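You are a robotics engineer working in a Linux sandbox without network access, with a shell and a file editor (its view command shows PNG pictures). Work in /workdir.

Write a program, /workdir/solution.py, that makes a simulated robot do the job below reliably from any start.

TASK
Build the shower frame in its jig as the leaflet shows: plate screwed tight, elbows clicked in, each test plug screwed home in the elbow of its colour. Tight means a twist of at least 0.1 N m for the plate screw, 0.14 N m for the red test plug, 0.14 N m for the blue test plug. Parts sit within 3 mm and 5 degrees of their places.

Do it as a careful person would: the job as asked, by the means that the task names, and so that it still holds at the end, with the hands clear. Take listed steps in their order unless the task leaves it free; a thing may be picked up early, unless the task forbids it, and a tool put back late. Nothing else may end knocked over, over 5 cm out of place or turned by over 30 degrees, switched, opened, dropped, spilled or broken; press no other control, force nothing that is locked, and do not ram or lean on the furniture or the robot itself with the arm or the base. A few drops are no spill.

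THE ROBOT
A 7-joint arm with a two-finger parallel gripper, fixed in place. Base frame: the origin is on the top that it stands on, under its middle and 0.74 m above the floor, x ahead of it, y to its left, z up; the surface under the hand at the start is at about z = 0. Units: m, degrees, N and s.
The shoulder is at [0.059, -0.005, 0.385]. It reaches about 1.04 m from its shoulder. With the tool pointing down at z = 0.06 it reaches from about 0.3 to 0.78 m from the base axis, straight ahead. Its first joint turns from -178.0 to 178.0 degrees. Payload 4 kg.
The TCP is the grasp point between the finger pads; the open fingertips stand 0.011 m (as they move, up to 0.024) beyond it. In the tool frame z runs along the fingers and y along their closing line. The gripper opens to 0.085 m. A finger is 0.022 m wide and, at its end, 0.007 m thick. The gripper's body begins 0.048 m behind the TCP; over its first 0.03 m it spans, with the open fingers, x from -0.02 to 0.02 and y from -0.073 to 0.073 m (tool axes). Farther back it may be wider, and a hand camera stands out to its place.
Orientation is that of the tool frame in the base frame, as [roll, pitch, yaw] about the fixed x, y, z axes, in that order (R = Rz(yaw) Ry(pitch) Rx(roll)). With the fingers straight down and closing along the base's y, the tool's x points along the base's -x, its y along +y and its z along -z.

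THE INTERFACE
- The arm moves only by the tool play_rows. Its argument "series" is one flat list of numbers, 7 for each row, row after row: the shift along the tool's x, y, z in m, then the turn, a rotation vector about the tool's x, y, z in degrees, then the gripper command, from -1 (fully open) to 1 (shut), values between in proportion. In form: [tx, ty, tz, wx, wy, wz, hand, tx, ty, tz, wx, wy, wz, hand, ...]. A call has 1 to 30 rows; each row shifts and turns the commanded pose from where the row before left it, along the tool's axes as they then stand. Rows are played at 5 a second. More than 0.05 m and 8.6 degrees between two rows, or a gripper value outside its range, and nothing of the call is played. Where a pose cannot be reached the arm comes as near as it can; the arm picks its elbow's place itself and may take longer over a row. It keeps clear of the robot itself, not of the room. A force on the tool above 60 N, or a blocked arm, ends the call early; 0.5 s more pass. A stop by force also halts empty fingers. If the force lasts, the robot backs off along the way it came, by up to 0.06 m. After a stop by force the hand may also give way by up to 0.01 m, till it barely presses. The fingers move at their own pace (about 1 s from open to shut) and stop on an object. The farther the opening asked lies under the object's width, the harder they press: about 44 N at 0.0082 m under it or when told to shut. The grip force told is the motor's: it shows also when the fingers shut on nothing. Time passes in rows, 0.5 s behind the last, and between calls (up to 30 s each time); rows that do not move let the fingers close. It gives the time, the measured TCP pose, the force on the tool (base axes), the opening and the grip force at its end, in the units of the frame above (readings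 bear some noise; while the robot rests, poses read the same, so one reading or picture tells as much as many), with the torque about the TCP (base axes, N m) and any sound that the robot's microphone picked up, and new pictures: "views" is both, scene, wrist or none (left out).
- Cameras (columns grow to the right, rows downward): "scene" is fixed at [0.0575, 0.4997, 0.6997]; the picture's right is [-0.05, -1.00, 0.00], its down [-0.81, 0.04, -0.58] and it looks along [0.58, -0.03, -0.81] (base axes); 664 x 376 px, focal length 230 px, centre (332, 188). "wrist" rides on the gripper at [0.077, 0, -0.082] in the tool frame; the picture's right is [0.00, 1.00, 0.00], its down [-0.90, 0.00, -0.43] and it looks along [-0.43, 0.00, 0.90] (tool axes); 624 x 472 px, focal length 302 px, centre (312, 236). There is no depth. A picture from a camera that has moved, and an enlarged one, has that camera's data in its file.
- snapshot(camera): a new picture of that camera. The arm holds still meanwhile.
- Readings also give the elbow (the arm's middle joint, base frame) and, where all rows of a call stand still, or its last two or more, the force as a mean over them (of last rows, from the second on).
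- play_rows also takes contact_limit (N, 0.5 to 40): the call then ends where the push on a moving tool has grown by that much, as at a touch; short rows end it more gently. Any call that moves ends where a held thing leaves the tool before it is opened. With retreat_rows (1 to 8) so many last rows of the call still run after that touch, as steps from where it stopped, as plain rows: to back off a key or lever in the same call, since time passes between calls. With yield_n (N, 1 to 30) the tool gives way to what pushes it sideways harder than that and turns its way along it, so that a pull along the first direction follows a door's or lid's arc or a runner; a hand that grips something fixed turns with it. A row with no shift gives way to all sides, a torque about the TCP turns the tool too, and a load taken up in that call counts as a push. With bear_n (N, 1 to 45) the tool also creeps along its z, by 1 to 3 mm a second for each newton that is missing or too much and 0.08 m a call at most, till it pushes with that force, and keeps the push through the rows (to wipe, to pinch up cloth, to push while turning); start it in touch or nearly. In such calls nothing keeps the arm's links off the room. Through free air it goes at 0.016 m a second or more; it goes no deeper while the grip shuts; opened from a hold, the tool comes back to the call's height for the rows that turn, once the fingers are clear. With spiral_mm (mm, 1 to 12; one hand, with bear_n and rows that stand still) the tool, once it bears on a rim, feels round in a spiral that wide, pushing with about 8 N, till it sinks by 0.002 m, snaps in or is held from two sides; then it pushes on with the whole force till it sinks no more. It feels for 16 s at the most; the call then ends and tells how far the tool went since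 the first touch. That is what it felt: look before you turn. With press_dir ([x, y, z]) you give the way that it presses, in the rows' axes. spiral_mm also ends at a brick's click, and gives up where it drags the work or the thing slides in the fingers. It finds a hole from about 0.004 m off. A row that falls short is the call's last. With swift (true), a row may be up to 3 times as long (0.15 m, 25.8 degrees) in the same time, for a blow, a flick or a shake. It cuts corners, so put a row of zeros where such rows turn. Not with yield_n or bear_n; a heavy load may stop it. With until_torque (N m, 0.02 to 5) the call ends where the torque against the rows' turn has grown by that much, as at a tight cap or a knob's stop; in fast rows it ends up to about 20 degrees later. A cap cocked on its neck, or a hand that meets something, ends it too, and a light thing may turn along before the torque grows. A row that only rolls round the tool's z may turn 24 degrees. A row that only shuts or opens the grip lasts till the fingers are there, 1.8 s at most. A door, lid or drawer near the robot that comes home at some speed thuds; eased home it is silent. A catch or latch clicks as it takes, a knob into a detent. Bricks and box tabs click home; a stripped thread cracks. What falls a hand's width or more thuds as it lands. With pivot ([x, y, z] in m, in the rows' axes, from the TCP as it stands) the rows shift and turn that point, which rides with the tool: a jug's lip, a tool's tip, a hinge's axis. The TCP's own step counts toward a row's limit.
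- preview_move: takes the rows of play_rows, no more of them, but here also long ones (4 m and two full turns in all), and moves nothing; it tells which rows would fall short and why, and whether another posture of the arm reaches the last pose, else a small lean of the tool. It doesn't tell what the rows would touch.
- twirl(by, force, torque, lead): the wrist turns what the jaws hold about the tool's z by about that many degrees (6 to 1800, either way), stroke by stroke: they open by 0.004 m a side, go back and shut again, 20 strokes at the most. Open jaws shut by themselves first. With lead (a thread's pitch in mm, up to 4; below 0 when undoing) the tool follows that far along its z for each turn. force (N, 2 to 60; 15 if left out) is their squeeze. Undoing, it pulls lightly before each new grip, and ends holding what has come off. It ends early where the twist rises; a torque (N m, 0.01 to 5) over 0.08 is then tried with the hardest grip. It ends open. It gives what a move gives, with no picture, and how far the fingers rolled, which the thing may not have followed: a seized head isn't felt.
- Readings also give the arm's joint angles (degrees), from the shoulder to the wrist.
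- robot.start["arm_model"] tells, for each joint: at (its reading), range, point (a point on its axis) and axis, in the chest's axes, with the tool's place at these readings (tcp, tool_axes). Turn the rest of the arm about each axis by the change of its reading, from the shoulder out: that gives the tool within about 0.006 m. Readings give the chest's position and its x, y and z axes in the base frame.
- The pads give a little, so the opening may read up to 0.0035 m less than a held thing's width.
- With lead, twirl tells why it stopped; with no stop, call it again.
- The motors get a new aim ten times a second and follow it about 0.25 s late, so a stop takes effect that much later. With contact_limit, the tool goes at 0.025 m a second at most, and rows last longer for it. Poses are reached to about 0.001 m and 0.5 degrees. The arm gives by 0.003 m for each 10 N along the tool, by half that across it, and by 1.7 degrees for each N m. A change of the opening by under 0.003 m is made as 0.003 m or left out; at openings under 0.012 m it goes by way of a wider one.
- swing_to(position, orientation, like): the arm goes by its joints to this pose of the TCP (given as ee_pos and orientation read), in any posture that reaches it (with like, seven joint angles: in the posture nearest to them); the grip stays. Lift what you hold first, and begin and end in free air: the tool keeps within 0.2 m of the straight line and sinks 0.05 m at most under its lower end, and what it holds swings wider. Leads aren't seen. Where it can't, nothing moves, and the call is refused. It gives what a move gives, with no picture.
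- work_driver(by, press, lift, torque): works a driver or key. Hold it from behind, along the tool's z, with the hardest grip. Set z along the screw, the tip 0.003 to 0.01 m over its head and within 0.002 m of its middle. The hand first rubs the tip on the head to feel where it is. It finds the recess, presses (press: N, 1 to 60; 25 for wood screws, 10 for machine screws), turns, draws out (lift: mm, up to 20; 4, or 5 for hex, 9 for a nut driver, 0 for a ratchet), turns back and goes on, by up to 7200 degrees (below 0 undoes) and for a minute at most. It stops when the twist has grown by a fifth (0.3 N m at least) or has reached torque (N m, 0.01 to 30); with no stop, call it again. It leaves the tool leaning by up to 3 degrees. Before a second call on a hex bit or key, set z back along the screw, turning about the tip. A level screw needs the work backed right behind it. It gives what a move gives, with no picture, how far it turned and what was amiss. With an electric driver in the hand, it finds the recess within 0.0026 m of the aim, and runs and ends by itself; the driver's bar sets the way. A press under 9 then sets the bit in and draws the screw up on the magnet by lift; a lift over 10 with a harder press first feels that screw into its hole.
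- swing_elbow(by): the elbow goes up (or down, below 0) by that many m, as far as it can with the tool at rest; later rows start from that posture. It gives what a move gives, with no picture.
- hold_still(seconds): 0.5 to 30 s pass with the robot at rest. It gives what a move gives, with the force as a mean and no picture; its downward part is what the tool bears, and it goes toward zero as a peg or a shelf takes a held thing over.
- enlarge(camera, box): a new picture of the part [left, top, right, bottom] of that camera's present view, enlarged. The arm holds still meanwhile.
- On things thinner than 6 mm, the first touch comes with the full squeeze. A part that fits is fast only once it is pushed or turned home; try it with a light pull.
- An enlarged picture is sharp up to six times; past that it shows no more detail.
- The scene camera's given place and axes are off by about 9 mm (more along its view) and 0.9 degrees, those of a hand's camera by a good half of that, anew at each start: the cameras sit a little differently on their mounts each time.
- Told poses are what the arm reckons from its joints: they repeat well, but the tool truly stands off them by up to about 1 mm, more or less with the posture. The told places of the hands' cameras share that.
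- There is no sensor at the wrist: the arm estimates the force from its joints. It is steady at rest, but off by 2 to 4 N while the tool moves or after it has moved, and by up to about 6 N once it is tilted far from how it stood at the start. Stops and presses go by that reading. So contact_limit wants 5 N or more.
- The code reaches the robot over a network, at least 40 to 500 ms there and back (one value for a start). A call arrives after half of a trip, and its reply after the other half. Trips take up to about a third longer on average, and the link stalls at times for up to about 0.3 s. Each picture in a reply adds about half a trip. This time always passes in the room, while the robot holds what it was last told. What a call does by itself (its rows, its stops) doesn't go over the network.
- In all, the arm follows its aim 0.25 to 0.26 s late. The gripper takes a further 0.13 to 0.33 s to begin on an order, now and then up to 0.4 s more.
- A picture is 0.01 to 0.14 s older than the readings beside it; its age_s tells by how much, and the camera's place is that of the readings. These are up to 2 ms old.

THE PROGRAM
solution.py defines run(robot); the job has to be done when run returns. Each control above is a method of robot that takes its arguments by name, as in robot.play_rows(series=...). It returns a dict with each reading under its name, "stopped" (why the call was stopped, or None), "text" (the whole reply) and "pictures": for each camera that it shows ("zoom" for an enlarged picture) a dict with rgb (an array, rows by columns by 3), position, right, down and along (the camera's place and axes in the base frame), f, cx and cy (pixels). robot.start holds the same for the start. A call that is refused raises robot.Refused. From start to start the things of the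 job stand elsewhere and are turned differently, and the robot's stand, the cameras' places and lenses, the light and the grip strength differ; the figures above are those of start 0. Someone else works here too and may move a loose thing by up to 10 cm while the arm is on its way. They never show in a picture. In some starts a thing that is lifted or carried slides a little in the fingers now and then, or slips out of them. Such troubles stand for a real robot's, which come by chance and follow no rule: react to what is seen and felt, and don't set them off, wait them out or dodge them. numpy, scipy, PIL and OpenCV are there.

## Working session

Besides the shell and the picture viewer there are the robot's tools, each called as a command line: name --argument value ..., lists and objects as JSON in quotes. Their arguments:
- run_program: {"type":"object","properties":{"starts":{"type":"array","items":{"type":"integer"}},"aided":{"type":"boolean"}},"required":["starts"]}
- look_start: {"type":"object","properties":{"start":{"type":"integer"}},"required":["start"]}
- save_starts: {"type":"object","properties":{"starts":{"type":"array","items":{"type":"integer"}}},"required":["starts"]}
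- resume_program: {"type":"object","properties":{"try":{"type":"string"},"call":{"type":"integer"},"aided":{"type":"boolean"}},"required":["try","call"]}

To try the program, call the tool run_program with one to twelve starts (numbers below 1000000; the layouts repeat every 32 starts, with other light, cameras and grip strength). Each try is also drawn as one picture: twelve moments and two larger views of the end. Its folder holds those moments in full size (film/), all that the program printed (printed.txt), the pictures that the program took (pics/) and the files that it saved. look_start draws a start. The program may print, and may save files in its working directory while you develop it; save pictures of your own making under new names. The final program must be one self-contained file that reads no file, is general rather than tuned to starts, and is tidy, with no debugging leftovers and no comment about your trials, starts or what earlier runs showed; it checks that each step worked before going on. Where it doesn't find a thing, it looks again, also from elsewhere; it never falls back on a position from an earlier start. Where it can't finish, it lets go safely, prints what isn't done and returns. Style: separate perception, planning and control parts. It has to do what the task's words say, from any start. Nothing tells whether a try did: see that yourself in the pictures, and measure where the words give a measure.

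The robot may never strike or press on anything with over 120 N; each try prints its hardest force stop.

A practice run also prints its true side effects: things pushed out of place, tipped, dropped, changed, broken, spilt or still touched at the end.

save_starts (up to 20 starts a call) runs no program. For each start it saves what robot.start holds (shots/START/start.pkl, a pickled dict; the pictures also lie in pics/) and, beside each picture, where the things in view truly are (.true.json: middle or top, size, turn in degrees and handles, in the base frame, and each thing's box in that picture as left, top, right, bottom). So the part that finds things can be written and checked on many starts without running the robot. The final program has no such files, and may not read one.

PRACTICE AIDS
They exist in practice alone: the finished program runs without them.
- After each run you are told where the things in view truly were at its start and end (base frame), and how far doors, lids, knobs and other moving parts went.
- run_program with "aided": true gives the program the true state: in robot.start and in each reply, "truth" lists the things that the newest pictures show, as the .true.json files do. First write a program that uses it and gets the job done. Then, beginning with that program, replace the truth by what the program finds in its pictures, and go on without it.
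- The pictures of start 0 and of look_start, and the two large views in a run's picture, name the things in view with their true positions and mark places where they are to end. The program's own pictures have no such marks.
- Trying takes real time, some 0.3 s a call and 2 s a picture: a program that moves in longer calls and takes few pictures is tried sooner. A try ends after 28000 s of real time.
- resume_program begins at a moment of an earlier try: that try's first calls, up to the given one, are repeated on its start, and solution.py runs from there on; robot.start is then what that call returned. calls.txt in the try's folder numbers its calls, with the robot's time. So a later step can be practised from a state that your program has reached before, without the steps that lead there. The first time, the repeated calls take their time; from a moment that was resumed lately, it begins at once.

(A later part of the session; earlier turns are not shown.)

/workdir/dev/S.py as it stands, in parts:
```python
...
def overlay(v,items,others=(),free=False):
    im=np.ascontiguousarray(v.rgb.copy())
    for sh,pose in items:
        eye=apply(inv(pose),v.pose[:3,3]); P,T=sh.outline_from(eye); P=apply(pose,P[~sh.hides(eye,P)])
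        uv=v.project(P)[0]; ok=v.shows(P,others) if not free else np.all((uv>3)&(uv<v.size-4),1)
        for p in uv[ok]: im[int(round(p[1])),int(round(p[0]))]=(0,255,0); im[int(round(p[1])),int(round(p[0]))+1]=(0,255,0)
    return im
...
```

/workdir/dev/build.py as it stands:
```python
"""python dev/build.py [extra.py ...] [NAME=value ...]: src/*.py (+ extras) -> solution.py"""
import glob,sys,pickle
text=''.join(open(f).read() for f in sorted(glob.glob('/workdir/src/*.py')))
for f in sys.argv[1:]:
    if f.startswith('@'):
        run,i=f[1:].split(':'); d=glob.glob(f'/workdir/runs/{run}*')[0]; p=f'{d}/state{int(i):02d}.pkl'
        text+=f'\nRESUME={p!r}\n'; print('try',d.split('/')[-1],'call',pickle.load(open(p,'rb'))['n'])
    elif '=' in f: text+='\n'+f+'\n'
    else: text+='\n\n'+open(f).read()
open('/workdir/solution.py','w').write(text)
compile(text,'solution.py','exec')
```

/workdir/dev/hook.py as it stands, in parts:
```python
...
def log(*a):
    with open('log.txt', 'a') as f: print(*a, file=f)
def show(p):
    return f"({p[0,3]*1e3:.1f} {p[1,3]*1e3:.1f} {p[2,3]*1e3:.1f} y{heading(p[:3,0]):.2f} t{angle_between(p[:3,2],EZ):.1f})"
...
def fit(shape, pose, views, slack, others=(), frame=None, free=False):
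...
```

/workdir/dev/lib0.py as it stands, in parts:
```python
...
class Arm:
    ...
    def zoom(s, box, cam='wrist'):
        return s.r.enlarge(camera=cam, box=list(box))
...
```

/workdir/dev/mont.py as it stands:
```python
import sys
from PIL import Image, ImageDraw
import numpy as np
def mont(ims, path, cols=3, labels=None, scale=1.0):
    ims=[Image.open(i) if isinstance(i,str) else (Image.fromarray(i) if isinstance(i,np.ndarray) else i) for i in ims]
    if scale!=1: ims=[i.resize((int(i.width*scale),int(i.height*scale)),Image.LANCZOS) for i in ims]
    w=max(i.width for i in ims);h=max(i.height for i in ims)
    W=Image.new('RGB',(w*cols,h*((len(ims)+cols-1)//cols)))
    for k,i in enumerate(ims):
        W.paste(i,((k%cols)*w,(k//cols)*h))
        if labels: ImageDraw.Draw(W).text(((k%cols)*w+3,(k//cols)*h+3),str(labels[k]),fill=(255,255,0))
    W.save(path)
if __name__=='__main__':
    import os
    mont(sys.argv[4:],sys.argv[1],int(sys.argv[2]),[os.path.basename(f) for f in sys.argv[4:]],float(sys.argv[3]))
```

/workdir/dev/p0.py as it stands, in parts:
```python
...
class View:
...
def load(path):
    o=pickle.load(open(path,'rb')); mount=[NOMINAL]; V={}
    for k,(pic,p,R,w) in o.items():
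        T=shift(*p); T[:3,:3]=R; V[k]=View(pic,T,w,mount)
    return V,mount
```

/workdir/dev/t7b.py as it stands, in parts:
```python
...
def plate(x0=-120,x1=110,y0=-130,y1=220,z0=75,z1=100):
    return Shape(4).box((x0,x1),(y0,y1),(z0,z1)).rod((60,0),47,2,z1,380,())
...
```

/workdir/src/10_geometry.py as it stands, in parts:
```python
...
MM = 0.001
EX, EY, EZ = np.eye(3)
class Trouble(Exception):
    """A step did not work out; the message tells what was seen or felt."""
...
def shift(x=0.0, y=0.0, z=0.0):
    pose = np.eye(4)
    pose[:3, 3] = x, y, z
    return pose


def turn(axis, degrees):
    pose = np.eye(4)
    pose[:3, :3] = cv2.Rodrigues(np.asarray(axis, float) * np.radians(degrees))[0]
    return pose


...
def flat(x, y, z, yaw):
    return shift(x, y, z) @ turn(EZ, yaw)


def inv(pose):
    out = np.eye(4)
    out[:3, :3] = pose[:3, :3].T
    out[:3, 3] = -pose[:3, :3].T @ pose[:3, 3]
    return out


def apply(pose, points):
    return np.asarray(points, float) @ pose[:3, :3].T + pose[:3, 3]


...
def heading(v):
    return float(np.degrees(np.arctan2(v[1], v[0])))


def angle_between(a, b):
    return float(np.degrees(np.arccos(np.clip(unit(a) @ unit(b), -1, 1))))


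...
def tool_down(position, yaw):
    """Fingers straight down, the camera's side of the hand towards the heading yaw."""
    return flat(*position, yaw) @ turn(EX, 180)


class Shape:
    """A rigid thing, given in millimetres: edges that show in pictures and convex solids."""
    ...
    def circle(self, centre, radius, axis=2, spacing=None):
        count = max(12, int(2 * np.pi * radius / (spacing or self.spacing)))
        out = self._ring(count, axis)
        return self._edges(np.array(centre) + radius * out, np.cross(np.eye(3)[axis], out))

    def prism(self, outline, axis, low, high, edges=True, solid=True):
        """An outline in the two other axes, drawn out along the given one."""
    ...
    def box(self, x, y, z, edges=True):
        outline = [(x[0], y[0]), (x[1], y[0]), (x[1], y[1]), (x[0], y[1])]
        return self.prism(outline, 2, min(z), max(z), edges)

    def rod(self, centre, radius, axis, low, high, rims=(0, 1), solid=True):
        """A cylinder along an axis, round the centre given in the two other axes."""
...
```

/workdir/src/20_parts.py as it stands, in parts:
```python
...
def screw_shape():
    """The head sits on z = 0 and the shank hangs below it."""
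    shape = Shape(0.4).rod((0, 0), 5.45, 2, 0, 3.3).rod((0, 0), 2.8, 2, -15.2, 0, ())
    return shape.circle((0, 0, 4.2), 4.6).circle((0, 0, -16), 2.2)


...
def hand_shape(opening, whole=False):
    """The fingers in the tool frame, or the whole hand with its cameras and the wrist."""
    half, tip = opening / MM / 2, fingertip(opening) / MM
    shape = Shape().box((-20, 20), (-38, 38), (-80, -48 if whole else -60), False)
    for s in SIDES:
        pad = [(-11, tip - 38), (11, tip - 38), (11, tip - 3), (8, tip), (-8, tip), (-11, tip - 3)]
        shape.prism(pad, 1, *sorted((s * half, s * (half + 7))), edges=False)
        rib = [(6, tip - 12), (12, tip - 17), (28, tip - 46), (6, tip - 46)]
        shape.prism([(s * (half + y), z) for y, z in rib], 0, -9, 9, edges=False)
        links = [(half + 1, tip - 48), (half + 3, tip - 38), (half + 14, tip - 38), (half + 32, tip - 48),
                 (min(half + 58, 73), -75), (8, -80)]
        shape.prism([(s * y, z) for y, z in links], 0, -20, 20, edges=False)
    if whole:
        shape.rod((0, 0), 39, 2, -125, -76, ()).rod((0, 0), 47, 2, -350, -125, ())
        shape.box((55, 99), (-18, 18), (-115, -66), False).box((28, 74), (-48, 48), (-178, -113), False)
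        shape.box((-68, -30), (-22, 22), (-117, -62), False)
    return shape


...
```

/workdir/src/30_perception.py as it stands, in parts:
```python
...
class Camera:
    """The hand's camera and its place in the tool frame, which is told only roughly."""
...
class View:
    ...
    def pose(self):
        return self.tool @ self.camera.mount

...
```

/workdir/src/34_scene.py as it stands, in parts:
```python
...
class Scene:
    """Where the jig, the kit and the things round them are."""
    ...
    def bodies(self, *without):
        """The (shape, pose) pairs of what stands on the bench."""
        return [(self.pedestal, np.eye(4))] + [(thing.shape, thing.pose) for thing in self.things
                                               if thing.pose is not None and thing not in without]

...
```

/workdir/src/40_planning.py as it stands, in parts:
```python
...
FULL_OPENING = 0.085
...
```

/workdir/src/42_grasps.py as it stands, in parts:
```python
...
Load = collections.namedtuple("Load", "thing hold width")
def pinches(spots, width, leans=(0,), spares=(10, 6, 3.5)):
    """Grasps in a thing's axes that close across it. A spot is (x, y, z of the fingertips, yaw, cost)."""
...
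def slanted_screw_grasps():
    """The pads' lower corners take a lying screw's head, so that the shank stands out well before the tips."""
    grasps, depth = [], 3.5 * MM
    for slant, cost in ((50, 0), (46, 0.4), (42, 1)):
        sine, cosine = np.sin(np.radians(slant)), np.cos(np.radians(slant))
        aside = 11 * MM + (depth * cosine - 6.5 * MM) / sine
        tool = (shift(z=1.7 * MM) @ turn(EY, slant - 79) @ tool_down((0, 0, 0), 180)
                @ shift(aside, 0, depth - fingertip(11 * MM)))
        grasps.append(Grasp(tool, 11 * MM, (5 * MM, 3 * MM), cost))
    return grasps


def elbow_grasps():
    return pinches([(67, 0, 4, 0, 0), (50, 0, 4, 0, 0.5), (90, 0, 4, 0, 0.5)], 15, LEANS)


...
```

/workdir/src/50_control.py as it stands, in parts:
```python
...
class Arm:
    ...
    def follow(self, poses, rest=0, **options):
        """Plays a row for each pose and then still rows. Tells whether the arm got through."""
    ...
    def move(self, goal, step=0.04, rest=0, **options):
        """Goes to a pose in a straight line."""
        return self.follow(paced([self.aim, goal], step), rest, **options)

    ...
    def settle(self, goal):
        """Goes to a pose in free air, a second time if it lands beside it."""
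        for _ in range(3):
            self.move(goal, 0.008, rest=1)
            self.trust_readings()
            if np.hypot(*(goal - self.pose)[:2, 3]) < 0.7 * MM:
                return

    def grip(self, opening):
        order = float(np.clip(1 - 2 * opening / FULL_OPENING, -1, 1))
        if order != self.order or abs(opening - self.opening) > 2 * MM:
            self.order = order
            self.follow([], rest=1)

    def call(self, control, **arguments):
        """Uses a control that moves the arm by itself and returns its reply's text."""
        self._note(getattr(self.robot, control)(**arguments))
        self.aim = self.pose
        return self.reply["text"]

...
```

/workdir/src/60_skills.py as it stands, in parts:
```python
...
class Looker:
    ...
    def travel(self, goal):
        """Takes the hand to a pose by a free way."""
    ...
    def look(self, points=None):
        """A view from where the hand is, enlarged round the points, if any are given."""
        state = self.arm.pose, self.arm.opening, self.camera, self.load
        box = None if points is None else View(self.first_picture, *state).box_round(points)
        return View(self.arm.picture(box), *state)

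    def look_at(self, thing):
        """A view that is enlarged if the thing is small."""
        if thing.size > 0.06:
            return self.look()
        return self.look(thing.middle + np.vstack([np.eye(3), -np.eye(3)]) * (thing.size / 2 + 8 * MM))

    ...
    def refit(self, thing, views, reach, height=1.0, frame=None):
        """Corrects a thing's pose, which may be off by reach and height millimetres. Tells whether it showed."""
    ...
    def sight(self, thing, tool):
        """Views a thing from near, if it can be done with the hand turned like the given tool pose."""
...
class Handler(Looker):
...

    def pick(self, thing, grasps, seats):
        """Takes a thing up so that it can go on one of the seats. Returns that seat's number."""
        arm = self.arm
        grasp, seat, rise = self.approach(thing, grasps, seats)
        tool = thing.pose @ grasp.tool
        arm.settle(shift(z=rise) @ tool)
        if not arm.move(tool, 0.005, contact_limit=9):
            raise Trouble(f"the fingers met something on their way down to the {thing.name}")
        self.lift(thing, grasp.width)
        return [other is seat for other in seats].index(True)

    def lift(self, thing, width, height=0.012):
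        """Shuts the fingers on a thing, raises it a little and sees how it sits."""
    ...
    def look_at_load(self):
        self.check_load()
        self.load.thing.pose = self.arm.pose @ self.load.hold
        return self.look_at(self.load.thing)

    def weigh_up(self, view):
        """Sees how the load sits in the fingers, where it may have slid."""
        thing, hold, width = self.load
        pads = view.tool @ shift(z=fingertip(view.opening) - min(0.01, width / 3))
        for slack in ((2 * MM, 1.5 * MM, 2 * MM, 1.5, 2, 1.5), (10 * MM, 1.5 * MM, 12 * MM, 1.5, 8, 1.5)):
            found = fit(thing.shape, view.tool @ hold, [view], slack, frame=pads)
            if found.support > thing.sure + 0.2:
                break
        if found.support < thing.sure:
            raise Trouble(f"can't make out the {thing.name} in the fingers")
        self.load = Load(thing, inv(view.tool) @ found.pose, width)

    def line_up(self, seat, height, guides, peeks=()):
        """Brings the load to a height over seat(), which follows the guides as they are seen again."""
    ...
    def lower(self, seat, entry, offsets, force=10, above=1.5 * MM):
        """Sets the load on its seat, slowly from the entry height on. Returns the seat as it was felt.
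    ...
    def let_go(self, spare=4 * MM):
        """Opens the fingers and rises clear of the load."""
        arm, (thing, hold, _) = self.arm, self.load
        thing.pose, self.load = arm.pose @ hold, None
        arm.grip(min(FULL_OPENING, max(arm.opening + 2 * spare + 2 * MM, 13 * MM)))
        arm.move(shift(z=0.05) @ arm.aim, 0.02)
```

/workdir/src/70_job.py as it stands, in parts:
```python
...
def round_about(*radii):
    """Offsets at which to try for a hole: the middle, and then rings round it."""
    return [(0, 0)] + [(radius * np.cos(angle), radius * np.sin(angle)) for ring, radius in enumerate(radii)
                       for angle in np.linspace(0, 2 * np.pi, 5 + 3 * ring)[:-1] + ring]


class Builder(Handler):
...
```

```bash
cd /workdir/dev && cat >> S.py <<'E'
def load_fit(run,k):
    name,p0,p1,vs,mount,slack,frame,poses=pickle.load(open(glob.glob(f'/workdir/runs/{run}*/fit{k:03d}.pkl')[0],'rb'))
    cam=Camera(); cam.mount=mount; sc=Scene(); by={t.name:t for t in sc.things}
    for n,p in poses.items(): by[n].pose=p
    V=[View(p,T,w,cam,l and Load(by[l[0]],l[1],w)) for p,T,w,l in vs]
    return by.get(name),p0,p1,V,sc
def grid(ims,cols,w=400,path='/tmp/a.png'):
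    from PIL import Image
    ims=[cv2.resize(im,(w,int(w*0.756)),interpolation=cv2.INTER_AREA) for im in ims]
    while len(ims)%cols: ims.append(ims[0]*0)
    Image.fromarray(np.vstack([np.hstack(ims[i:i+cols]) for i in range(0,len(ims),cols)])).save(path)
E
cat > F.py <<'E'
from S import *
ims=[]
for a in sys.argv[2:]:
    th,p0,p1,V,sc=load_fit(sys.argv[1],int(a))
    ims+=[overlay(v,[(th.shape,p1)],sc.bodies(th)) for v in V]
grid(ims,2 if len(ims)<5 else 3,600 if len(ims)<5 else 420)
E
python F.py 017 12 92 93 95; sed -n 1,99p p0.py | grep -n "def " 
```

```text
7:    def __init__(s,pic,tool,opening,mount):
11:    def pose(s): return s.tool@s.mount[0]
12:    def project(s,X):
14:    def rays(s,uv):
16:    def at(s,uv,z):
18:def calibrate(views,zw=0.0):
28:    def tri(x,M):
38:def edge_peaks(v,uv,nrm,reach):
48:def visible(shape,pose,v,hand=None):
53:def crude_hand(w):
58:def fit_params(make,pose,x0,views,reaches=(3,1.5,0.8,0.5),free=(0,1,2,5),verbose=True,fixed=()):
87:def overlay(v,items):
95:def load(path):
```

View /tmp/a.png

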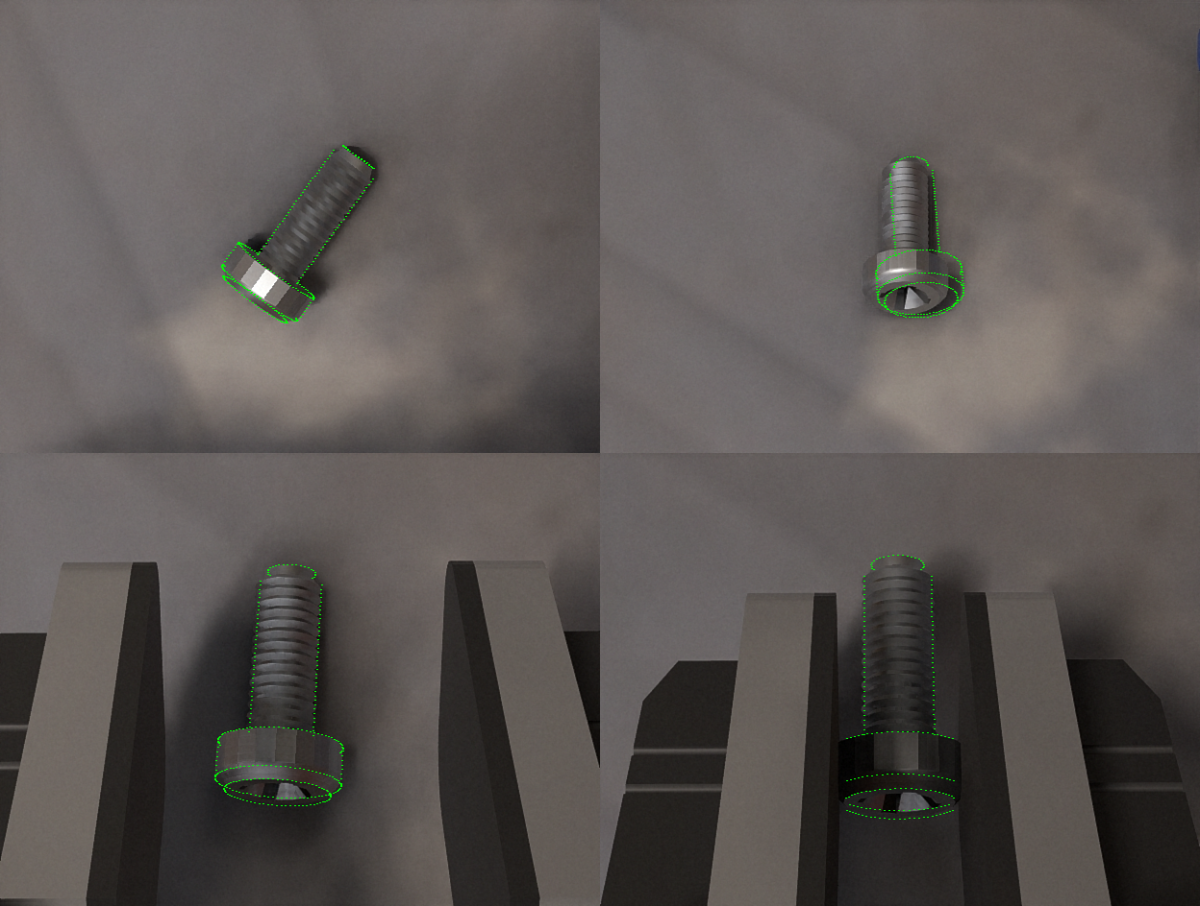

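```bash
cd /workdir/dev && cat > D.py <<'E'
from S import *
def ascend(make,x,groups,steps=(0.3,0.15,0.07),slack=(.4e-3,.4e-3,.4e-3,1,1,1)):
    x=np.array(x,float)
    def score(x):
        sh=make(x); return np.mean([fit(sh,p,V,slack,o).support for p,V,o in groups])
    best=score(x); print('start',round(best,3))
    for st in steps:
        for i in range(len(x)):
            for sg in (1,-1):
                moved=False
                while True:
                    y=x.copy(); y[i]+=sg*st; s=score(y)
                    if s<=best+1e-4: break
                    x,best,moved=y,s,True
                if moved: break
        groups=[(fit(make(x),p,V,slack,o).pose,V,o) for p,V,o in groups]; best=score(x)
        print(x,round(best,3))
    return x,groups
if __name__=='__main__':
    th,_,p,V,sc=load_fit('017',94); Vs=[load_fit('017',k)[3][0] for k in (12,92,93,94)]
    def make(x):
        s=Shape(0.4).rod((0,0),x[0],2,0,x[1]).rod((0,0),x[2],2,-x[3],0,())
        return s.circle((0,0,x[4]),x[5]).circle((0,0,-x[6]),x[7])
    print([round(fit(th.shape,p,[v],(1e-3,)*3+(1,1,1)).support,2) for v in Vs])
    _,_,p5,V5,_=load_fit('017',95)
    x,g=ascend(make,[5.45,3.2,2.8,15.2,3.8,4.7,16,2.2],[(p,Vs,()),(p5,V5,())])
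    print([g_[0][:3,3]*1e3 for g_ in g],[angle_between(g_[0][:3,2],EZ) for g_ in g])
    grid([overlay(v,[(make(x),g[0][0])]) for v in Vs[::2]+Vs[3:]]+[overlay(V5[0],[(make(x),g[1][0])])],2,600)
E
python D.py
```

```text
[0.59, 0.53, 0.56, 0.55]
start 0.457
[ 5.45  2.9   2.8  15.8   4.1   4.4  15.7   2.2 ] 0.535
[ 5.3   2.9   2.95 15.95  4.1   4.25 15.85  1.9 ] 0.551
[ 5.37  2.9   2.95 15.88  4.1   4.32 15.85  1.9 ] 0.555
[array([ 424.11, -136.53,    5.36]), array([ 424.4 , -136.36,   16.17])] [79.76724114013238, 81.13526463227646]
```

View /tmp/a.png

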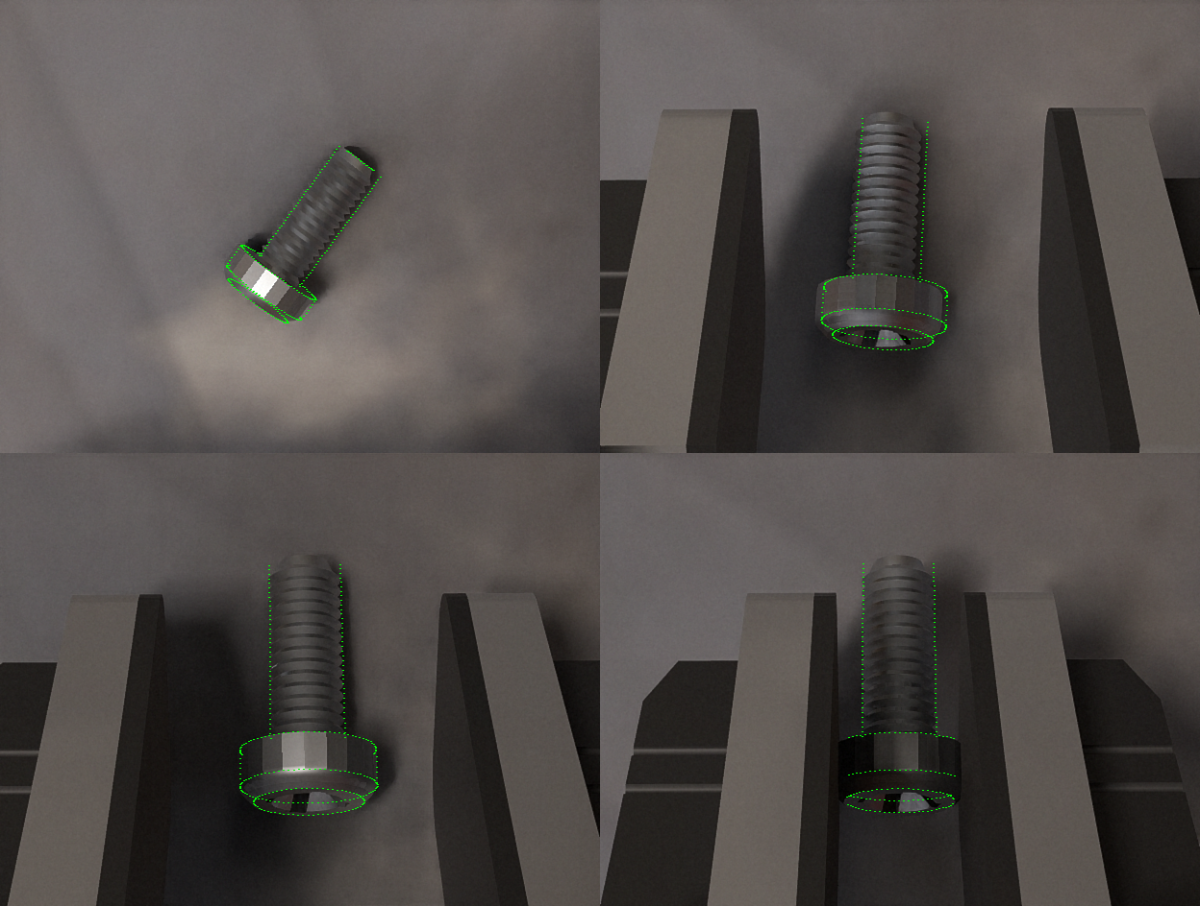

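```bash
cd /workdir && python - <<'E'
p='/workdir/src/20_parts.py'; s=open(p).read()
s=s.replace('''rod((0, 0), 5.45, 2, 0, 3.3).rod((0, 0), 2.8, 2, -15.2, 0, ())
    return shape.circle((0, 0, 4.2), 4.6)''','''rod((0, 0), 5.42, 2, 0, 2.9).rod((0, 0), 2.85, 2, -15.2, 0, ())
    return shape.circle((0, 0, 4.15), 4.3)''')
s=s.replace('''        pad = [(-11, tip - 38), (11, tip - 38), (11, tip - 3), (8, tip), (-8, tip), (-11, tip - 3)]
        shape.prism(pad, 1, *sorted((s * half, s * (half + 7))), edges=False)
''','''        shape.box((-11, 11), sorted((s * half, s * (half + 7))), (tip - 38, tip), False)
''')
open(p,'w').write(s)
p='/workdir/src/42_grasps.py'; s=open(p).read()
s=s.replace("grasps, depth = [], 3.5 * MM","grasps, depth = [], 3 * MM").replace("(depth * cosine - 6.5 * MM)","(depth * cosine - 5.6 * MM)")
s=s.replace('''def elbow_grasps():''','''def upright_screw_grasps():
    return pinches([(0, 0, 0, yaw, 0) for yaw in range(0, 180, 30)], 11, spares=(4,))


def elbow_grasps():''')
open(p,'w').write(s)
p='/workdir/src/60_skills.py'; s=open(p).read()
s=s.replace('''    def pick(self, thing, grasps, seats):
        """Takes a thing up so that it can go on one of the seats. Returns that seat's number."""''','''    def pick(self, thing, grasps, seats, feel=False, height=0.012):
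        """Takes a thing up so that it can go on one of the seats. Returns that seat's number.

        With feel, the fingertips go down till they touch what the thing lies on.
        """''')
s=s.replace('''        if not arm.move(tool, 0.005, contact_limit=9):
            raise Trouble(f"the fingers met something on their way down to the {thing.name}")
        self.lift(thing, grasp.width)
''','''        if arm.move(shift(z=4 * MM * feel) @ tool, 0.005, contact_limit=9) and feel:
            arm.move(shift(z=-3 * MM) @ tool, 0.0015, contact_limit=6)
            thing.pose[2, 3] += np.clip((arm.pose - tool)[2, 3], -1.5 * MM, 1.5 * MM)
        if (arm.pose - tool)[2, 3] > 3 * MM:
            raise Trouble(f"the fingers met something on their way down to the {thing.name}")
        self.lift(thing, grasp.width, height)
''')
s=s.replace('''        for slack in ((2 * MM, 1.5 * MM, 2 * MM, 1.5, 2, 1.5), (10 * MM, 1.5 * MM, 12 * MM, 1.5, 8, 1.5)):
            found = fit(thing.shape, view.tool @ hold, [view], slack, frame=pads)
            if found.support > thing.sure + 0.2:
                break
''','''        found = fit(thing.shape, view.tool @ hold, [view], (1 * MM, 1.5 * MM, 1 * MM, 1.5, 1.5, 1.5), frame=pads)
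        slide = 2.5 * MM if thing.size < 0.03 else 12 * MM
        slid = fit(thing.shape, found.pose, [view], (slide, 1 * MM, slide, 1, 10, 1), frame=pads)
        found = slid if slid.support > found.support + (0.15 if thing.size < 0.03 else 0.03) else found
''')
open(p,'w').write(s)
E
cat > dev/e9.py <<'E'
def steps(self):
    scene, arm = self.scene, self.arm
    screw, stand = scene.screws[0], scene.stand
    def take():
        def seats(): return [stand.pose @ flat(x * MM, 0, 28 * MM, yaw) for x in (-22, 22) for yaw in range(0, 360, 15)]
        self.refit(stand, [self.sight(stand, arm.aim)], 4)
        n = self.pick(screw, slanted_screw_grasps(), seats(), True)
        self.line_up(lambda: seats()[n], 0.008, [stand])
        seat = seats()[n]; tool = seat @ inv(self.load.hold)
        drop = apply(tool, hand_shape(0.011).probes)[:, 2].min() - stand.pose[2, 3] - 15 * MM
        log('drop', drop, 'hold', show(self.load.hold))
        seat = shift(z=-drop) @ seat
        self.lower(seat, 6 * MM + drop, round_about(1.6, 3), 6, 2.5 * MM)
        self.look_at_load()
        self.let_go(3 * MM)
        screw.pose = seat.copy(); screw.pose[2, 3] = stand.pose[2, 3] + 16 * MM
    def regrasp():
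        views = [self.look_at(screw), self.sight(screw, tool_down((0, 0, 0), 0))]
        self.refit(screw, views, 2, 5)
        def seats(): return [scene.drilled_noggin.pose @ flat(25 * MM, 0, 48 * MM, 0)]
        grasps = pinches([(0, 0, -1, yaw, 0) for yaw in range(0, 180, 30)], 11, spares=(4,))
        screw.pose = flat(*screw.pose[:3, 3], 0)
        n = self.pick(screw, grasps, seats(), True, 0.022)
        self.line_up(lambda: seats()[n], 0.008, [scene.drilled_noggin], [(-0.03, 0, 0.02)])
    def insert():
        seat = scene.drilled_noggin.pose @ flat(25 * MM, 0, 48 * MM, 0)
        tool = seat @ inv(self.load.hold)
        arm.settle(shift(z=5 * MM) @ tool)
        arm.move(shift(z=-8 * MM) @ tool, 0.0015, contact_limit=6)
        log('left', (arm.pose - tool)[:3, 3] * 1e3)
        self.look_at_load()
    def tw():
        log(arm.call('twirl', by=720, lead=1.0)); self.look(screw.middle + np.vstack([np.eye(3), -np.eye(3)]) * 0.02)
    return [('x', None)] * 8 + [('take', take), ('regrasp', regrasp), ('insert', insert), ('twirl', tw)]
Builder.steps = steps
E
python dev/build.py dev/hook.py dev/e9.py @017_start0:8; cat runs/017*/calls.txt | sed -n '141,146p' | cut -c1-100
```

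```text
try 017_start0 call 152
141 241.8 s play_rows
142 241.8 s snapshot
143 246.5 s play_rows
144 246.6 s enlarge
145 251.9 s play_rows
146 251.9 s enlarge
```

resume_program --try "017_start0" --call 152

```text
start 0: the program ran to its end; ended at 361 s after 43 calls; force stops 0; side effects: none; picture: runs/018_start0/film.png
truly, at the start (base frame, m): housed stud middle [0.274, 0.603, 0.032], turned -19.0 degrees; housed stud middle [0.362, -0.053, 0.032], turned -180.0 degrees; drilled noggin middle [0.423, 0.498, 0.016], turned 1.0 degrees; clip noggin middle [0.234, 0.396, 0.029], turned 174.0 degrees; mixer plate middle [0.467, 0.235, 0.01], turned -97.0 degrees; plate screw middle [0.569, -0.085, 0.004], turned -20.0 degrees; red elbow tail middle [0.206, -0.218, 0.02], turned -88.0 degrees; red test plug middle [0.39, -0.211, 0.019], turned -92.0 degrees; plate screw middle [0.429, -0.133, 0.004], turned -22.0 degrees; blue elbow tail middle [0.214, -0.143, 0.02], turned -99.0 degrees; blue test plug middle [0.475, -0.167, 0.019], turned -16.0 degrees; leaflet middle [0.623, 0.16, 0.133], turned -90.0 degrees
truly, at the end (base frame, m): housed stud middle [0.296, 0.301, 0.047], turned 0.0 degrees; housed stud middle [0.296, 0.031, 0.047], turned 180.0 degrees; drilled noggin middle [0.357, 0.166, 0.062], turned 90.0 degrees; clip noggin middle [0.236, 0.166, 0.075], turned -90.0 degrees; mixer plate middle [0.357, 0.166, 0.088], turned -90.0 degrees; red elbow tail middle [0.206, -0.218, 0.02], turned -88.0 degrees; red test plug middle [0.39, -0.211, 0.019], turned -92.0 degrees; plate screw middle [0.361, 0.196, 0.084], turned -146.0 degrees; blue elbow tail middle [0.214, -0.143, 0.02], turned -99.0 degrees; blue test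 plug middle [0.475, -0.167, 0.019], turned -16.0 degrees; leaflet middle [0.623, 0.16, 0.133], turned -90.0 degrees
```

```bash
cd /workdir && dev/L 018 8 99 | cut -c1-260 | grep -v '^ *File\|^    \|^elbow\|^chest\|^joint\|^time_s\|^ee_pos\|^orient\|^gripper'| head -80
```

```text
=== 8 take (call 152,cpu 0)
  #153 p 15  t269.0 [478.4,35.1,97.9] [180.0,0.0,44.9] F[0.8,-1.8,-0.9] w85.1
 fit1 refit screw stand s0.82 n252 (480.4 39.8 -0.9 y90.01 t0.0) d[-0.41  0.36  0.06][ 0.  0. -0.]
  #155 p 17  t276.4 [360.5,-178.7,93.8] [-179.7,-46.0,32.4] F[0.4,1.0,0.3] w85.1
 fit2 refit first plate screw s0.63 n296 (424.7 -138.2 4.9 y-141.95 t79.0) d[0.55 2.13 0.34][-5.38  0.    1.05]
  #157 p 1  t281.0 [360.4,-178.8,93.7] [-179.7,-46.0,32.4] F[0.4,1.1,0.4] w21.3
  #158 p 13  t284.2 [414.7,-145.7,46.6] [180.0,-46.3,37.9] F[0.0,-0.8,-0.3] w21.3
 fit3 refit first plate screw s0.68 n305 (424.1 -136.6 4.9 y-148.15 t79.0) d[-0.13 -1.64 -0.53][ 6.09  0.   -1.18]
  #160 p 6  t286.1 [413.4,-144.1,47.3] [179.9,-45.9,31.9] F[1.2,-0.7,-0.1] w21.3
  #161 p 4  t287.5 [413.7,-143.4,47.2] [179.9,-45.9,32.0] F[1.9,-0.7,-0.4] w21.3
  #162 p 6 {cl9} t289.3 [412.9,-142.8,28.8] [179.9,-46.0,31.9] F[0.6,-0.1,0.4] w21.3
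  #163 p 7 {cl6} t291.4 [412.9,-143.3,24.8] [180.0,-46.0,31.9] F[0.6,0.2,0.5] w21.3 stopped in row 7: the force on the tool changed by as much as was asked; the commanded pose now lies on the row's line,as far along as the tool got
  #164 p 1  t292.9 [412.8,-143.3,25.0] [180.0,-46.0,31.9] F[0.7,0.3,-0.1] w10.4
  #165 p 5  t294.5 [412.8,-143.1,36.9] [179.9,-45.9,32.0] F[1.6,-0.7,-0.6] w10.4
 fit4 weigh_up first plate screw s0.56 n221 (423.8 -136.3 17.1 y-147.95 t78.3) d[ 0.14 -0.34  0.18][-0.05 -0.64 -0.03]
 fit5 weigh_up first plate screw s0.62 n221 (424.3 -135.9 14.7 y-147.88 t82.0) d[ 2.24  0.04 -1.15][-0.09  3.77  0.  ]
  #167 p 26  t300.5 [484.2,78.3,51.3] [179.8,32.2,74.9] F[1.0,-0.4,-1.1] w10.4
 fit6 weigh_up first plate screw s0.71 n221 (479.9 62.0 34.5 y-105.03 t0.4) d[ 0.21  0.02 -0.1 ][0.13 0.13 0.  ]
 fit7 weigh_up first plate screw s0.83 n221 (479.9 62.0 34.5 y-105.03 t0.5) d[-0.06 -0.    0.05][ 0.03  0.1  -0.  ]
 fit8 refit screw stand s0.82 n99 (480.3 39.4 -0.7 y89.97 t0.0) d[-0.4   0.02  0.28][ 0.    0.   -0.03]
drop 0.0033858365221758994 hold (-5.3 -0.0 23.2 y-179.95 t147.5)
  #169 p 4  t302.1 [484.3,78.0,50.6] [-179.6,32.3,75.2] F[1.1,-0.4,-0.5] w10.4
  #170 p 9 {cl6} t304.7 [484.6,77.7,41.1] [-179.8,32.4,75.1] F[1.4,-0.1,-0.5] w10.4 stopped in row 9: the force on the tool changed by as much as was asked; the commanded pose now lies on the row's line,as far along as the tool got
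  #172 p 1  t306.2 [484.6,77.7,41.1] [-179.7,32.4,75.1] F[1.6,-0.3,-1.0] w18.4
  #173 p 5  t307.8 [484.8,77.8,91.3] [-179.8,32.3,75.1] F[1.1,-0.2,-1.6] w18.4
=== 9 regrasp (call 173,cpu 7)
  #175 p 1  t309.7 [484.9,77.7,91.1] [-179.8,32.4,75.1] F[1.1,-0.3,-1.6] w84.7
  #176 p 21  t314.5 [463.3,59.6,72.1] [179.9,-0.1,0.2] F[1.2,-0.9,-1.0] w84.7
 fit9 refit first plate screw s0.79 n458 (480.1 62.5 22.1 y-105.03 t0.0) d[-0.99 -0.51  6.8 ][ 0.  0. -0.]
  #178 p 5  t316.4 [463.8,60.6,78.6] [179.9,-0.1,0.2] F[0.2,-0.8,-0.6] w84.7
 fit10 refit first plate screw s0.75 n219 (480.5 62.2 22.4 y-0.00 t0.0) d[ 0.37 -0.25  0.23][ 0.  0. -0.]
  #180 p 1  t318.6 [463.7,60.6,78.4] [179.9,-0.1,0.2] F[0.1,-0.8,-0.6] w18.8
  #181 p 5  t320.1 [480.0,62.5,61.1] [179.9,-0.1,0.2] F[1.2,-1.5,0.0] w18.8
 fit11 refit first plate screw s0.85 n222 (480.2 62.5 22.5 y0.00 t0.0) d[-0.26  0.27  0.09][0. 0. 0.]
  #183 p 4  t321.6 [480.0,62.5,61.2] [179.9,-0.1,0.2] F[1.2,-1.4,0.0] w18.8
  #184 p 5 {cl9} t323.2 [480.4,62.5,50.1] [179.9,-0.1,-0.3] F[1.0,-1.5,-0.7] w18.8
  #185 p 7 {cl6} t325.2 [480.2,62.7,42.0] [179.9,-0.1,-0.3] F[0.1,-1.8,-0.2] w18.8
  #186 p 1  t326.5 [480.2,62.7,43.4] [179.9,-0.1,-0.3] F[0.6,-1.6,0.1] w10.8
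  #187 p 6  t328.3 [480.9,62.3,64.9] [179.9,-0.1,-0.4] F[1.3,-0.5,-0.3] w10.8
 fit12 weigh_up first plate screw s0.77 n203 (480.6 62.2 43.6 y-0.11 t2.0) d[-0.31  0.13  1.14][-2.01  0.26 -0.  ]
 fit13 weigh_up first plate screw s0.84 n201 (480.9 62.2 44.0 y-0.11 t2.0) d[0.29 0.01 0.39][ 0.04 -0.05 -0.  ]
  #189 p 24  t334.0 [357.6,191.8,124.0] [-178.0,-0.6,89.3] F[1.1,-0.8,0.2] w10.8
 fit14 weigh_up first plate screw s0.79 n203 (356.9 191.9 103.0 y89.61 t0.4) d[ 0.21 -0.    0.3 ][ 0.15 -0.1   0.  ]
 fit15 weigh_up first plate screw s0.86 n202 (356.9 192.1 103.2 y89.60 t0.7) d[0.15 0.01 0.2 ][ 0.14 -0.18 -0.01]
 fit16 refit drilled noggin s0.41 n54 (357.6 163.4 46.8 y90.01 t0.2) d[-2.85 -1.3   0.57][-0.   -0.   -0.03]
=== 10 insert (call 190,cpu 8)
  #191 p 4  t335.6 [358.8,188.0,120.8] [-178.0,-0.5,89.8] F[0.5,-0.7,-0.7] w10.8
  #192 p 11 {cl6} t337.2 [359.2,188.1,118.4] [-178.0,-0.5,89.8] F[1.0,-0.8,0.7] w10.8 stopped in row 5: the force on the tool changed by as much as was asked; the commanded pose now lies on the row's line,as far along as the tool got
left [ 0.86 -0.15  2.59]
=== 11 twirl (call 193,cpu 8)
  #194 twirl 0 {'by': 720,'lead': 1.0} t360.9 [358.2,189.3,116.0] [179.8,2.0,-10.3] F[1.0,-0.9,-0.7] w0.0 fingers rolled: 280.0 strokes: 2 stopped: the grip shut on nothing
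force: [1.0,-0.9,-0.7]
mean force: [1.07,-0.84,-0.6]
torque: [0.11,0.13,0.08]
fingers rolled: 280.0
strokes: 2
stopped: the grip shut on nothing
```

```bash
cd /workdir/dev && cat > t14.py <<'E'
from S import *
from PIL import Image
ims=[]
for k in (8,11,13):
    th,p0,p1,V,sc=load_fit('018',k); ims.append(overlay(V[-1],[(th.shape,p1)],sc.bodies(th)))
th,p0,p1,V,sc=load_fit('018',16); ims.append(overlay(V[-1],[(sc.plate.shape,sc.plate.pose),(th.shape,p0)]))
ims+=[np.array(Image.open(f).convert('RGB')) for f in sorted(glob.glob('/workdir/runs/018*/pics/*zoom.png'))[-2:]]
grid(ims,3,420)
E
python t14.py
```

```text
(no output)
```

View /tmp/a.png

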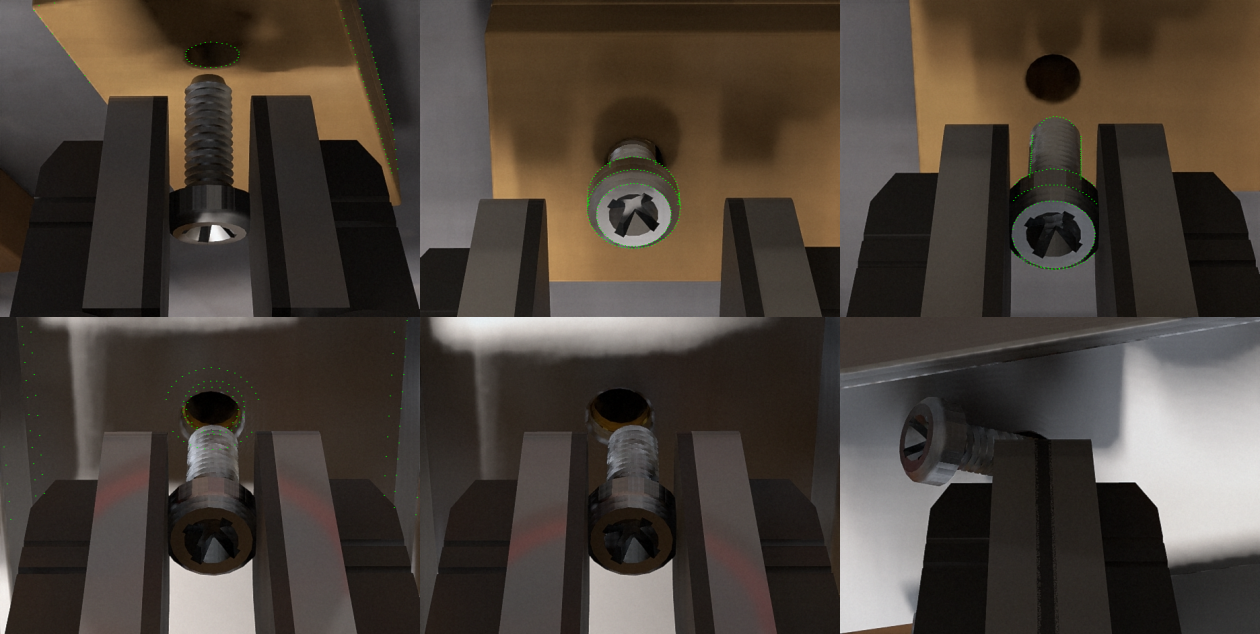

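```bash
cd /workdir && cat > dev/e9.py <<'E'
def steps(self):
    scene, arm = self.scene, self.arm
    screw, stand = scene.screws[0], scene.stand
    bore = Shape(0.4).circle((0, 0, 0), 3.3)
    def regrasp():
        hole = scene.drilled_noggin.pose @ flat(25 * MM, 0, 32 * MM, 0)
        arm.grip(FULL_OPENING)
        tool = tool_down((0, 0, 0), 0); tool[:3, 3] = hole[:3, 3] + (0, 0, 0.15) - apply(tool, self.camera.mount[:3, 3] + (-0.01, 0, 0))
        self.travel(tool)
        v = self.look(hole[:3, 3] + np.vstack([np.eye(3), -np.eye(3)]) * 0.01)
        self.hole = fit(bore, hole, [v], (2 * MM, 2 * MM, 0, 0, 0, 0)).pose
        screw.pose = flat(*screw.pose[:2, 3], 22.5 * MM, 0)
        grasps = pinches([(0, 0, -3, yaw, 0) for yaw in range(0, 180, 30)], 11, spares=(4,))
        n = self.pick(screw, grasps, [flat(*self.hole[:3, 3], 0) @ shift(z=0.016)], False, 0.016)
        self.line_up(lambda: flat(*self.hole[:3, 3], 0) @ shift(z=0.016), 0.008, [])
        tool = arm.aim.copy(); tool[:3, :3] = tool_down((0, 0, 0), heading(tool[:3, 0]))[:3, :3]
        tool[:3, 3] += self.hole[:3, 3] - apply(tool @ self.load.hold, (0, 0, -0.016))
        arm.settle(shift(z=5 * MM) @ tool)
        arm.move(shift(z=-8 * MM) @ tool, 0.0015, contact_limit=6)
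        log('left', (arm.pose - tool)[:3, 3] * 1e3)
        self.look_at_load()
    def tw():
        for by in (720, 1440, 1800):
            arm.call('twirl', by=by, lead=1.0, torque=0.05); v = self.look(screw.middle + np.vstack([np.eye(3), -np.eye(3)]) * 0.02)
            screw.pose = fit(screw.shape, screw.pose, [v], (0.3 * MM, 0.3 * MM, 5 * MM, 0, 0, 0)).pose
    return [('x', None)] * 9 + [('regrasp', regrasp), ('twirl', tw)]
Builder.steps = steps
E
python dev/build.py dev/hook.py dev/e9.py @018_start0:9
```

```text
try 018_start0 call 173
```

resume_program --try "018_start0" --call 173

```text
start 0: the program ran to its end; ended at 455 s after 24 calls; force stops 0; side effects: sf plate is still touched; picture: runs/019_start0/film.png
truly, at the start (base frame, m): housed stud middle [0.274, 0.603, 0.032], turned -19.0 degrees; housed stud middle [0.362, -0.053, 0.032], turned -180.0 degrees; drilled noggin middle [0.423, 0.498, 0.016], turned 1.0 degrees; clip noggin middle [0.234, 0.396, 0.029], turned 174.0 degrees; mixer plate middle [0.467, 0.235, 0.01], turned -97.0 degrees; plate screw middle [0.569, -0.085, 0.004], turned -20.0 degrees; red elbow tail middle [0.206, -0.218, 0.02], turned -88.0 degrees; red test plug middle [0.39, -0.211, 0.019], turned -92.0 degrees; plate screw middle [0.429, -0.133, 0.004], turned -22.0 degrees; blue elbow tail middle [0.214, -0.143, 0.02], turned -99.0 degrees; blue test plug middle [0.475, -0.167, 0.019], turned -16.0 degrees; leaflet middle [0.623, 0.16, 0.133], turned -90.0 degrees
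truly, at the end (base frame, m): housed stud middle [0.296, 0.3, 0.047], turned 0.0 degrees; housed stud middle [0.296, 0.03, 0.047], turned 180.0 degrees; drilled noggin middle [0.357, 0.165, 0.062], turned 90.0 degrees; clip noggin middle [0.236, 0.166, 0.075], turned -90.0 degrees; mixer plate middle [0.357, 0.165, 0.088], turned -89.0 degrees; red elbow tail middle [0.206, -0.218, 0.02], turned -88.0 degrees; red test plug middle [0.39, -0.211, 0.019], turned -92.0 degrees; plate screw middle [0.357, 0.19, 0.078], turned -39.0 degrees; blue elbow tail middle [0.214, -0.143, 0.02], turned -99.0 degrees; blue test plug middle [0.475, -0.167, 0.019], turned -16.0 degrees; leaflet middle [0.623, 0.16, 0.133], turned -90.0 degrees
```

```bash
cd /workdir && sed -i 's/; the commanded pose now lies on the row.s line,as far along as the tool got//' /dev/null; sed -i "s/        l=l.replace('play_rows','p')/        l=re.sub('the force on the tool changed.*got','contact',l); l=l.replace('play_rows','p')/" dev/L; dev/L 019 9 99 | cut -c1-300 | grep -v '^ *File\|^    '| head -60
```

```text
=== 9 regrasp (call 173,cpu 0)
  #174 p 1  t309.6 [484.8,77.8,91.1] [-179.8,32.4,75.1] F[1.1,-0.2,-1.8] w84.7
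  #175 p 21  t314.5 [290.3,189.3,143.8] [179.9,-0.1,0.1] F[1.3,-1.2,-1.3] w84.7
 fit1 regrasp ? s0.85 n51 (356.6 191.1 78.3 y90.04 t0.2) d[-0.07 -0.21  0.  ][-0.  0. -0.]
  #177 p 16  t318.6 [463.1,59.7,79.2] [179.9,-0.1,0.1] F[1.1,-0.6,-0.2] w84.7
 fit2 refit first plate screw s0.82 n219 (480.2 62.4 22.5 y0.00 t0.0) d[-0.2   1.   -0.03][0. 0. 0.]
  #179 p 1  t320.6 [463.2,59.7,79.3] [179.9,-0.1,0.1] F[1.0,-0.6,-0.3] w18.8
  #180 p 5  t322.2 [479.6,62.4,60.6] [179.9,-0.1,0.1] F[-0.2,-1.0,-0.2] w18.8
 fit3 refit first plate screw s0.83 n219 (480.4 62.2 22.3 y0.00 t0.0) d[ 0.21 -0.14 -0.19][0. 0. 0.]
  #182 p 4  t323.7 [480.9,62.6,60.7] [179.9,-0.1,0.1] F[0.4,-1.5,-0.6] w18.8
  #183 p 6 {cl9} t325.5 [480.7,62.2,43.6] [179.9,-0.1,0.1] F[1.2,-1.5,-0.7] w18.8
  #184 p 1  t326.8 [480.6,62.2,43.5] [179.9,-0.1,0.1] F[1.3,-1.5,-0.6] w10.8
  #185 p 6  t328.6 [480.0,61.9,59.6] [179.9,-0.1,0.1] F[1.4,-0.6,0.1] w10.8
 fit4 weigh_up first plate screw s0.83 n202 (479.6 61.9 38.4 y0.00 t0.7) d[-0.14 -0.06 -0.  ][0.6  0.26 0.  ]
 fit5 weigh_up first plate screw s0.88 n203 (479.6 61.9 38.4 y0.00 t0.8) d[0.   0.02 0.01][ 0.19 -0.19  0.  ]
  #187 p 20  t333.5 [357.8,191.3,124.0] [179.3,0.0,-0.1] F[1.7,-0.8,-0.8] w10.8
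 fit6 weigh_up first plate screw s0.82 n203 (357.6 191.1 103.1 y-0.20 t0.6) d[0.22 0.04 0.3 ][ 0.42  0.08 -0.  ]
 fit7 weigh_up first plate screw s0.87 n203 (357.8 191.1 103.3 y-0.20 t0.6) d[0.16 0.02 0.21][ 0.05 -0.04  0.  ]
  #189 p 4  t335.1 [356.9,190.3,120.3] [179.8,0.0,-0.1] F[0.3,0.0,0.1] w10.8
  #190 p 11 {cl6} t337.8 [356.3,190.2,108.0] [179.9,0.0,-0.1] F[2.0,-2.4,3.0] w10.8
left [-0.6  -0.53 -7.17]
=== 10 twirl (call 191,cpu 1)
  #192 twirl 0 {'by': 720,'lead': 1.0,'torque': 0.05} t387.1 [355.4,190.2,106.2] [-179.5,0.1,-180.0] F[2.2,-1.3,-0.9] w17.3 fingers rolled: 720.0 strokes: 5
 fit8 tw first plate screw s0.67 n275 (356.0 190.0 84.5 y-0.20 t1.1) d[-0.09 -0.24 -2.58][ 0.  0. -0.]
  #194 twirl 0 {'by': 1440,'lead': 1.0,'torque': 0.05} t438.0 [356.5,189.6,105.1] [179.7,0.0,-73.7] F[1.6,-1.2,-0.9] w17.3 fingers rolled: 347.0 strokes: 6 stopped: the twist at the wrist rose to the torque asked for
 fit9 tw first plate screw s0.63 n275 (356.3 190.0 83.5 y-0.20 t1.1) d[ 0.28 -0.02 -1.04][ 0. -0. -0.]
  #196 twirl 0 {'by': 1800,'lead': 1.0,'torque': 0.05} t454.9 [356.7,189.6,105.1] [179.8,0.2,-96.9] F[0.8,-0.5,-0.7] w16.3 fingers rolled: 67.0 strokes: 2 stopped: the twist at the wrist rose to the torque asked for
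 fit10 tw first plate screw s0.62 n274 (356.7 189.9 83.3 y-0.20 t1.1) d[ 0.43 -0.1  -0.16][-0.  0. -0.]
sed: couldn't edit /dev/null: not a regular file
```

```bash
cd /workdir && cat > dev/e9.py <<'E'
def steps(self):
    scene, arm = self.scene, self.arm
    screw = scene.screws[0]
    def roll(deg, rate=20, **o):
        n = int(np.ceil(abs(deg) / rate)); a = arm.aim
        return arm.follow([a @ turn(EZ, deg * (k + 1) / n) for k in range(n)], 1, **o)
    def height():
        v = self.look(screw.middle + np.vstack([np.eye(3), -np.eye(3)]) * 0.02)
        screw.pose = fit(screw.shape, screw.pose, [v], (0.1 * MM, 0.1 * MM, 3 * MM, 0, 0, 0)).pose
    def tw():
        self.load = None
        screw.pose = flat(356.6 * MM, 190.5 * MM, 87 * MM, 0)
        arm.aim = tool_down((356.6 * MM, 190.7 * MM, arm.aim[2, 3]), heading(arm.aim[:3, 0]))
        log(arm.reply['text'])
        roll(150, until_torque=0.1)
        arm.grip(19 * MM); height()
        arm.move(shift(z=-6 * MM) @ arm.aim, 0.0015, contact_limit=6)
        z = arm.pose[2, 3]; arm.move(shift(z=1.7 * MM) @ arm.aim, 0.002, 1)
        for k in range(7):
            roll(-300); arm.grip(0)
            ok = roll(300, until_torque=0.06)
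            if not ok: break
            arm.grip(19 * MM); height()
        for k in range(5):
            roll(5, 5)
        arm.grip(19 * MM); height()
    return [('x', None)] * 10 + [('twirl', tw)]
Builder.steps = steps
E
python dev/build.py dev/hook.py dev/e9.py @019_start0:10
```

```text
try 019_start0 call 191
```

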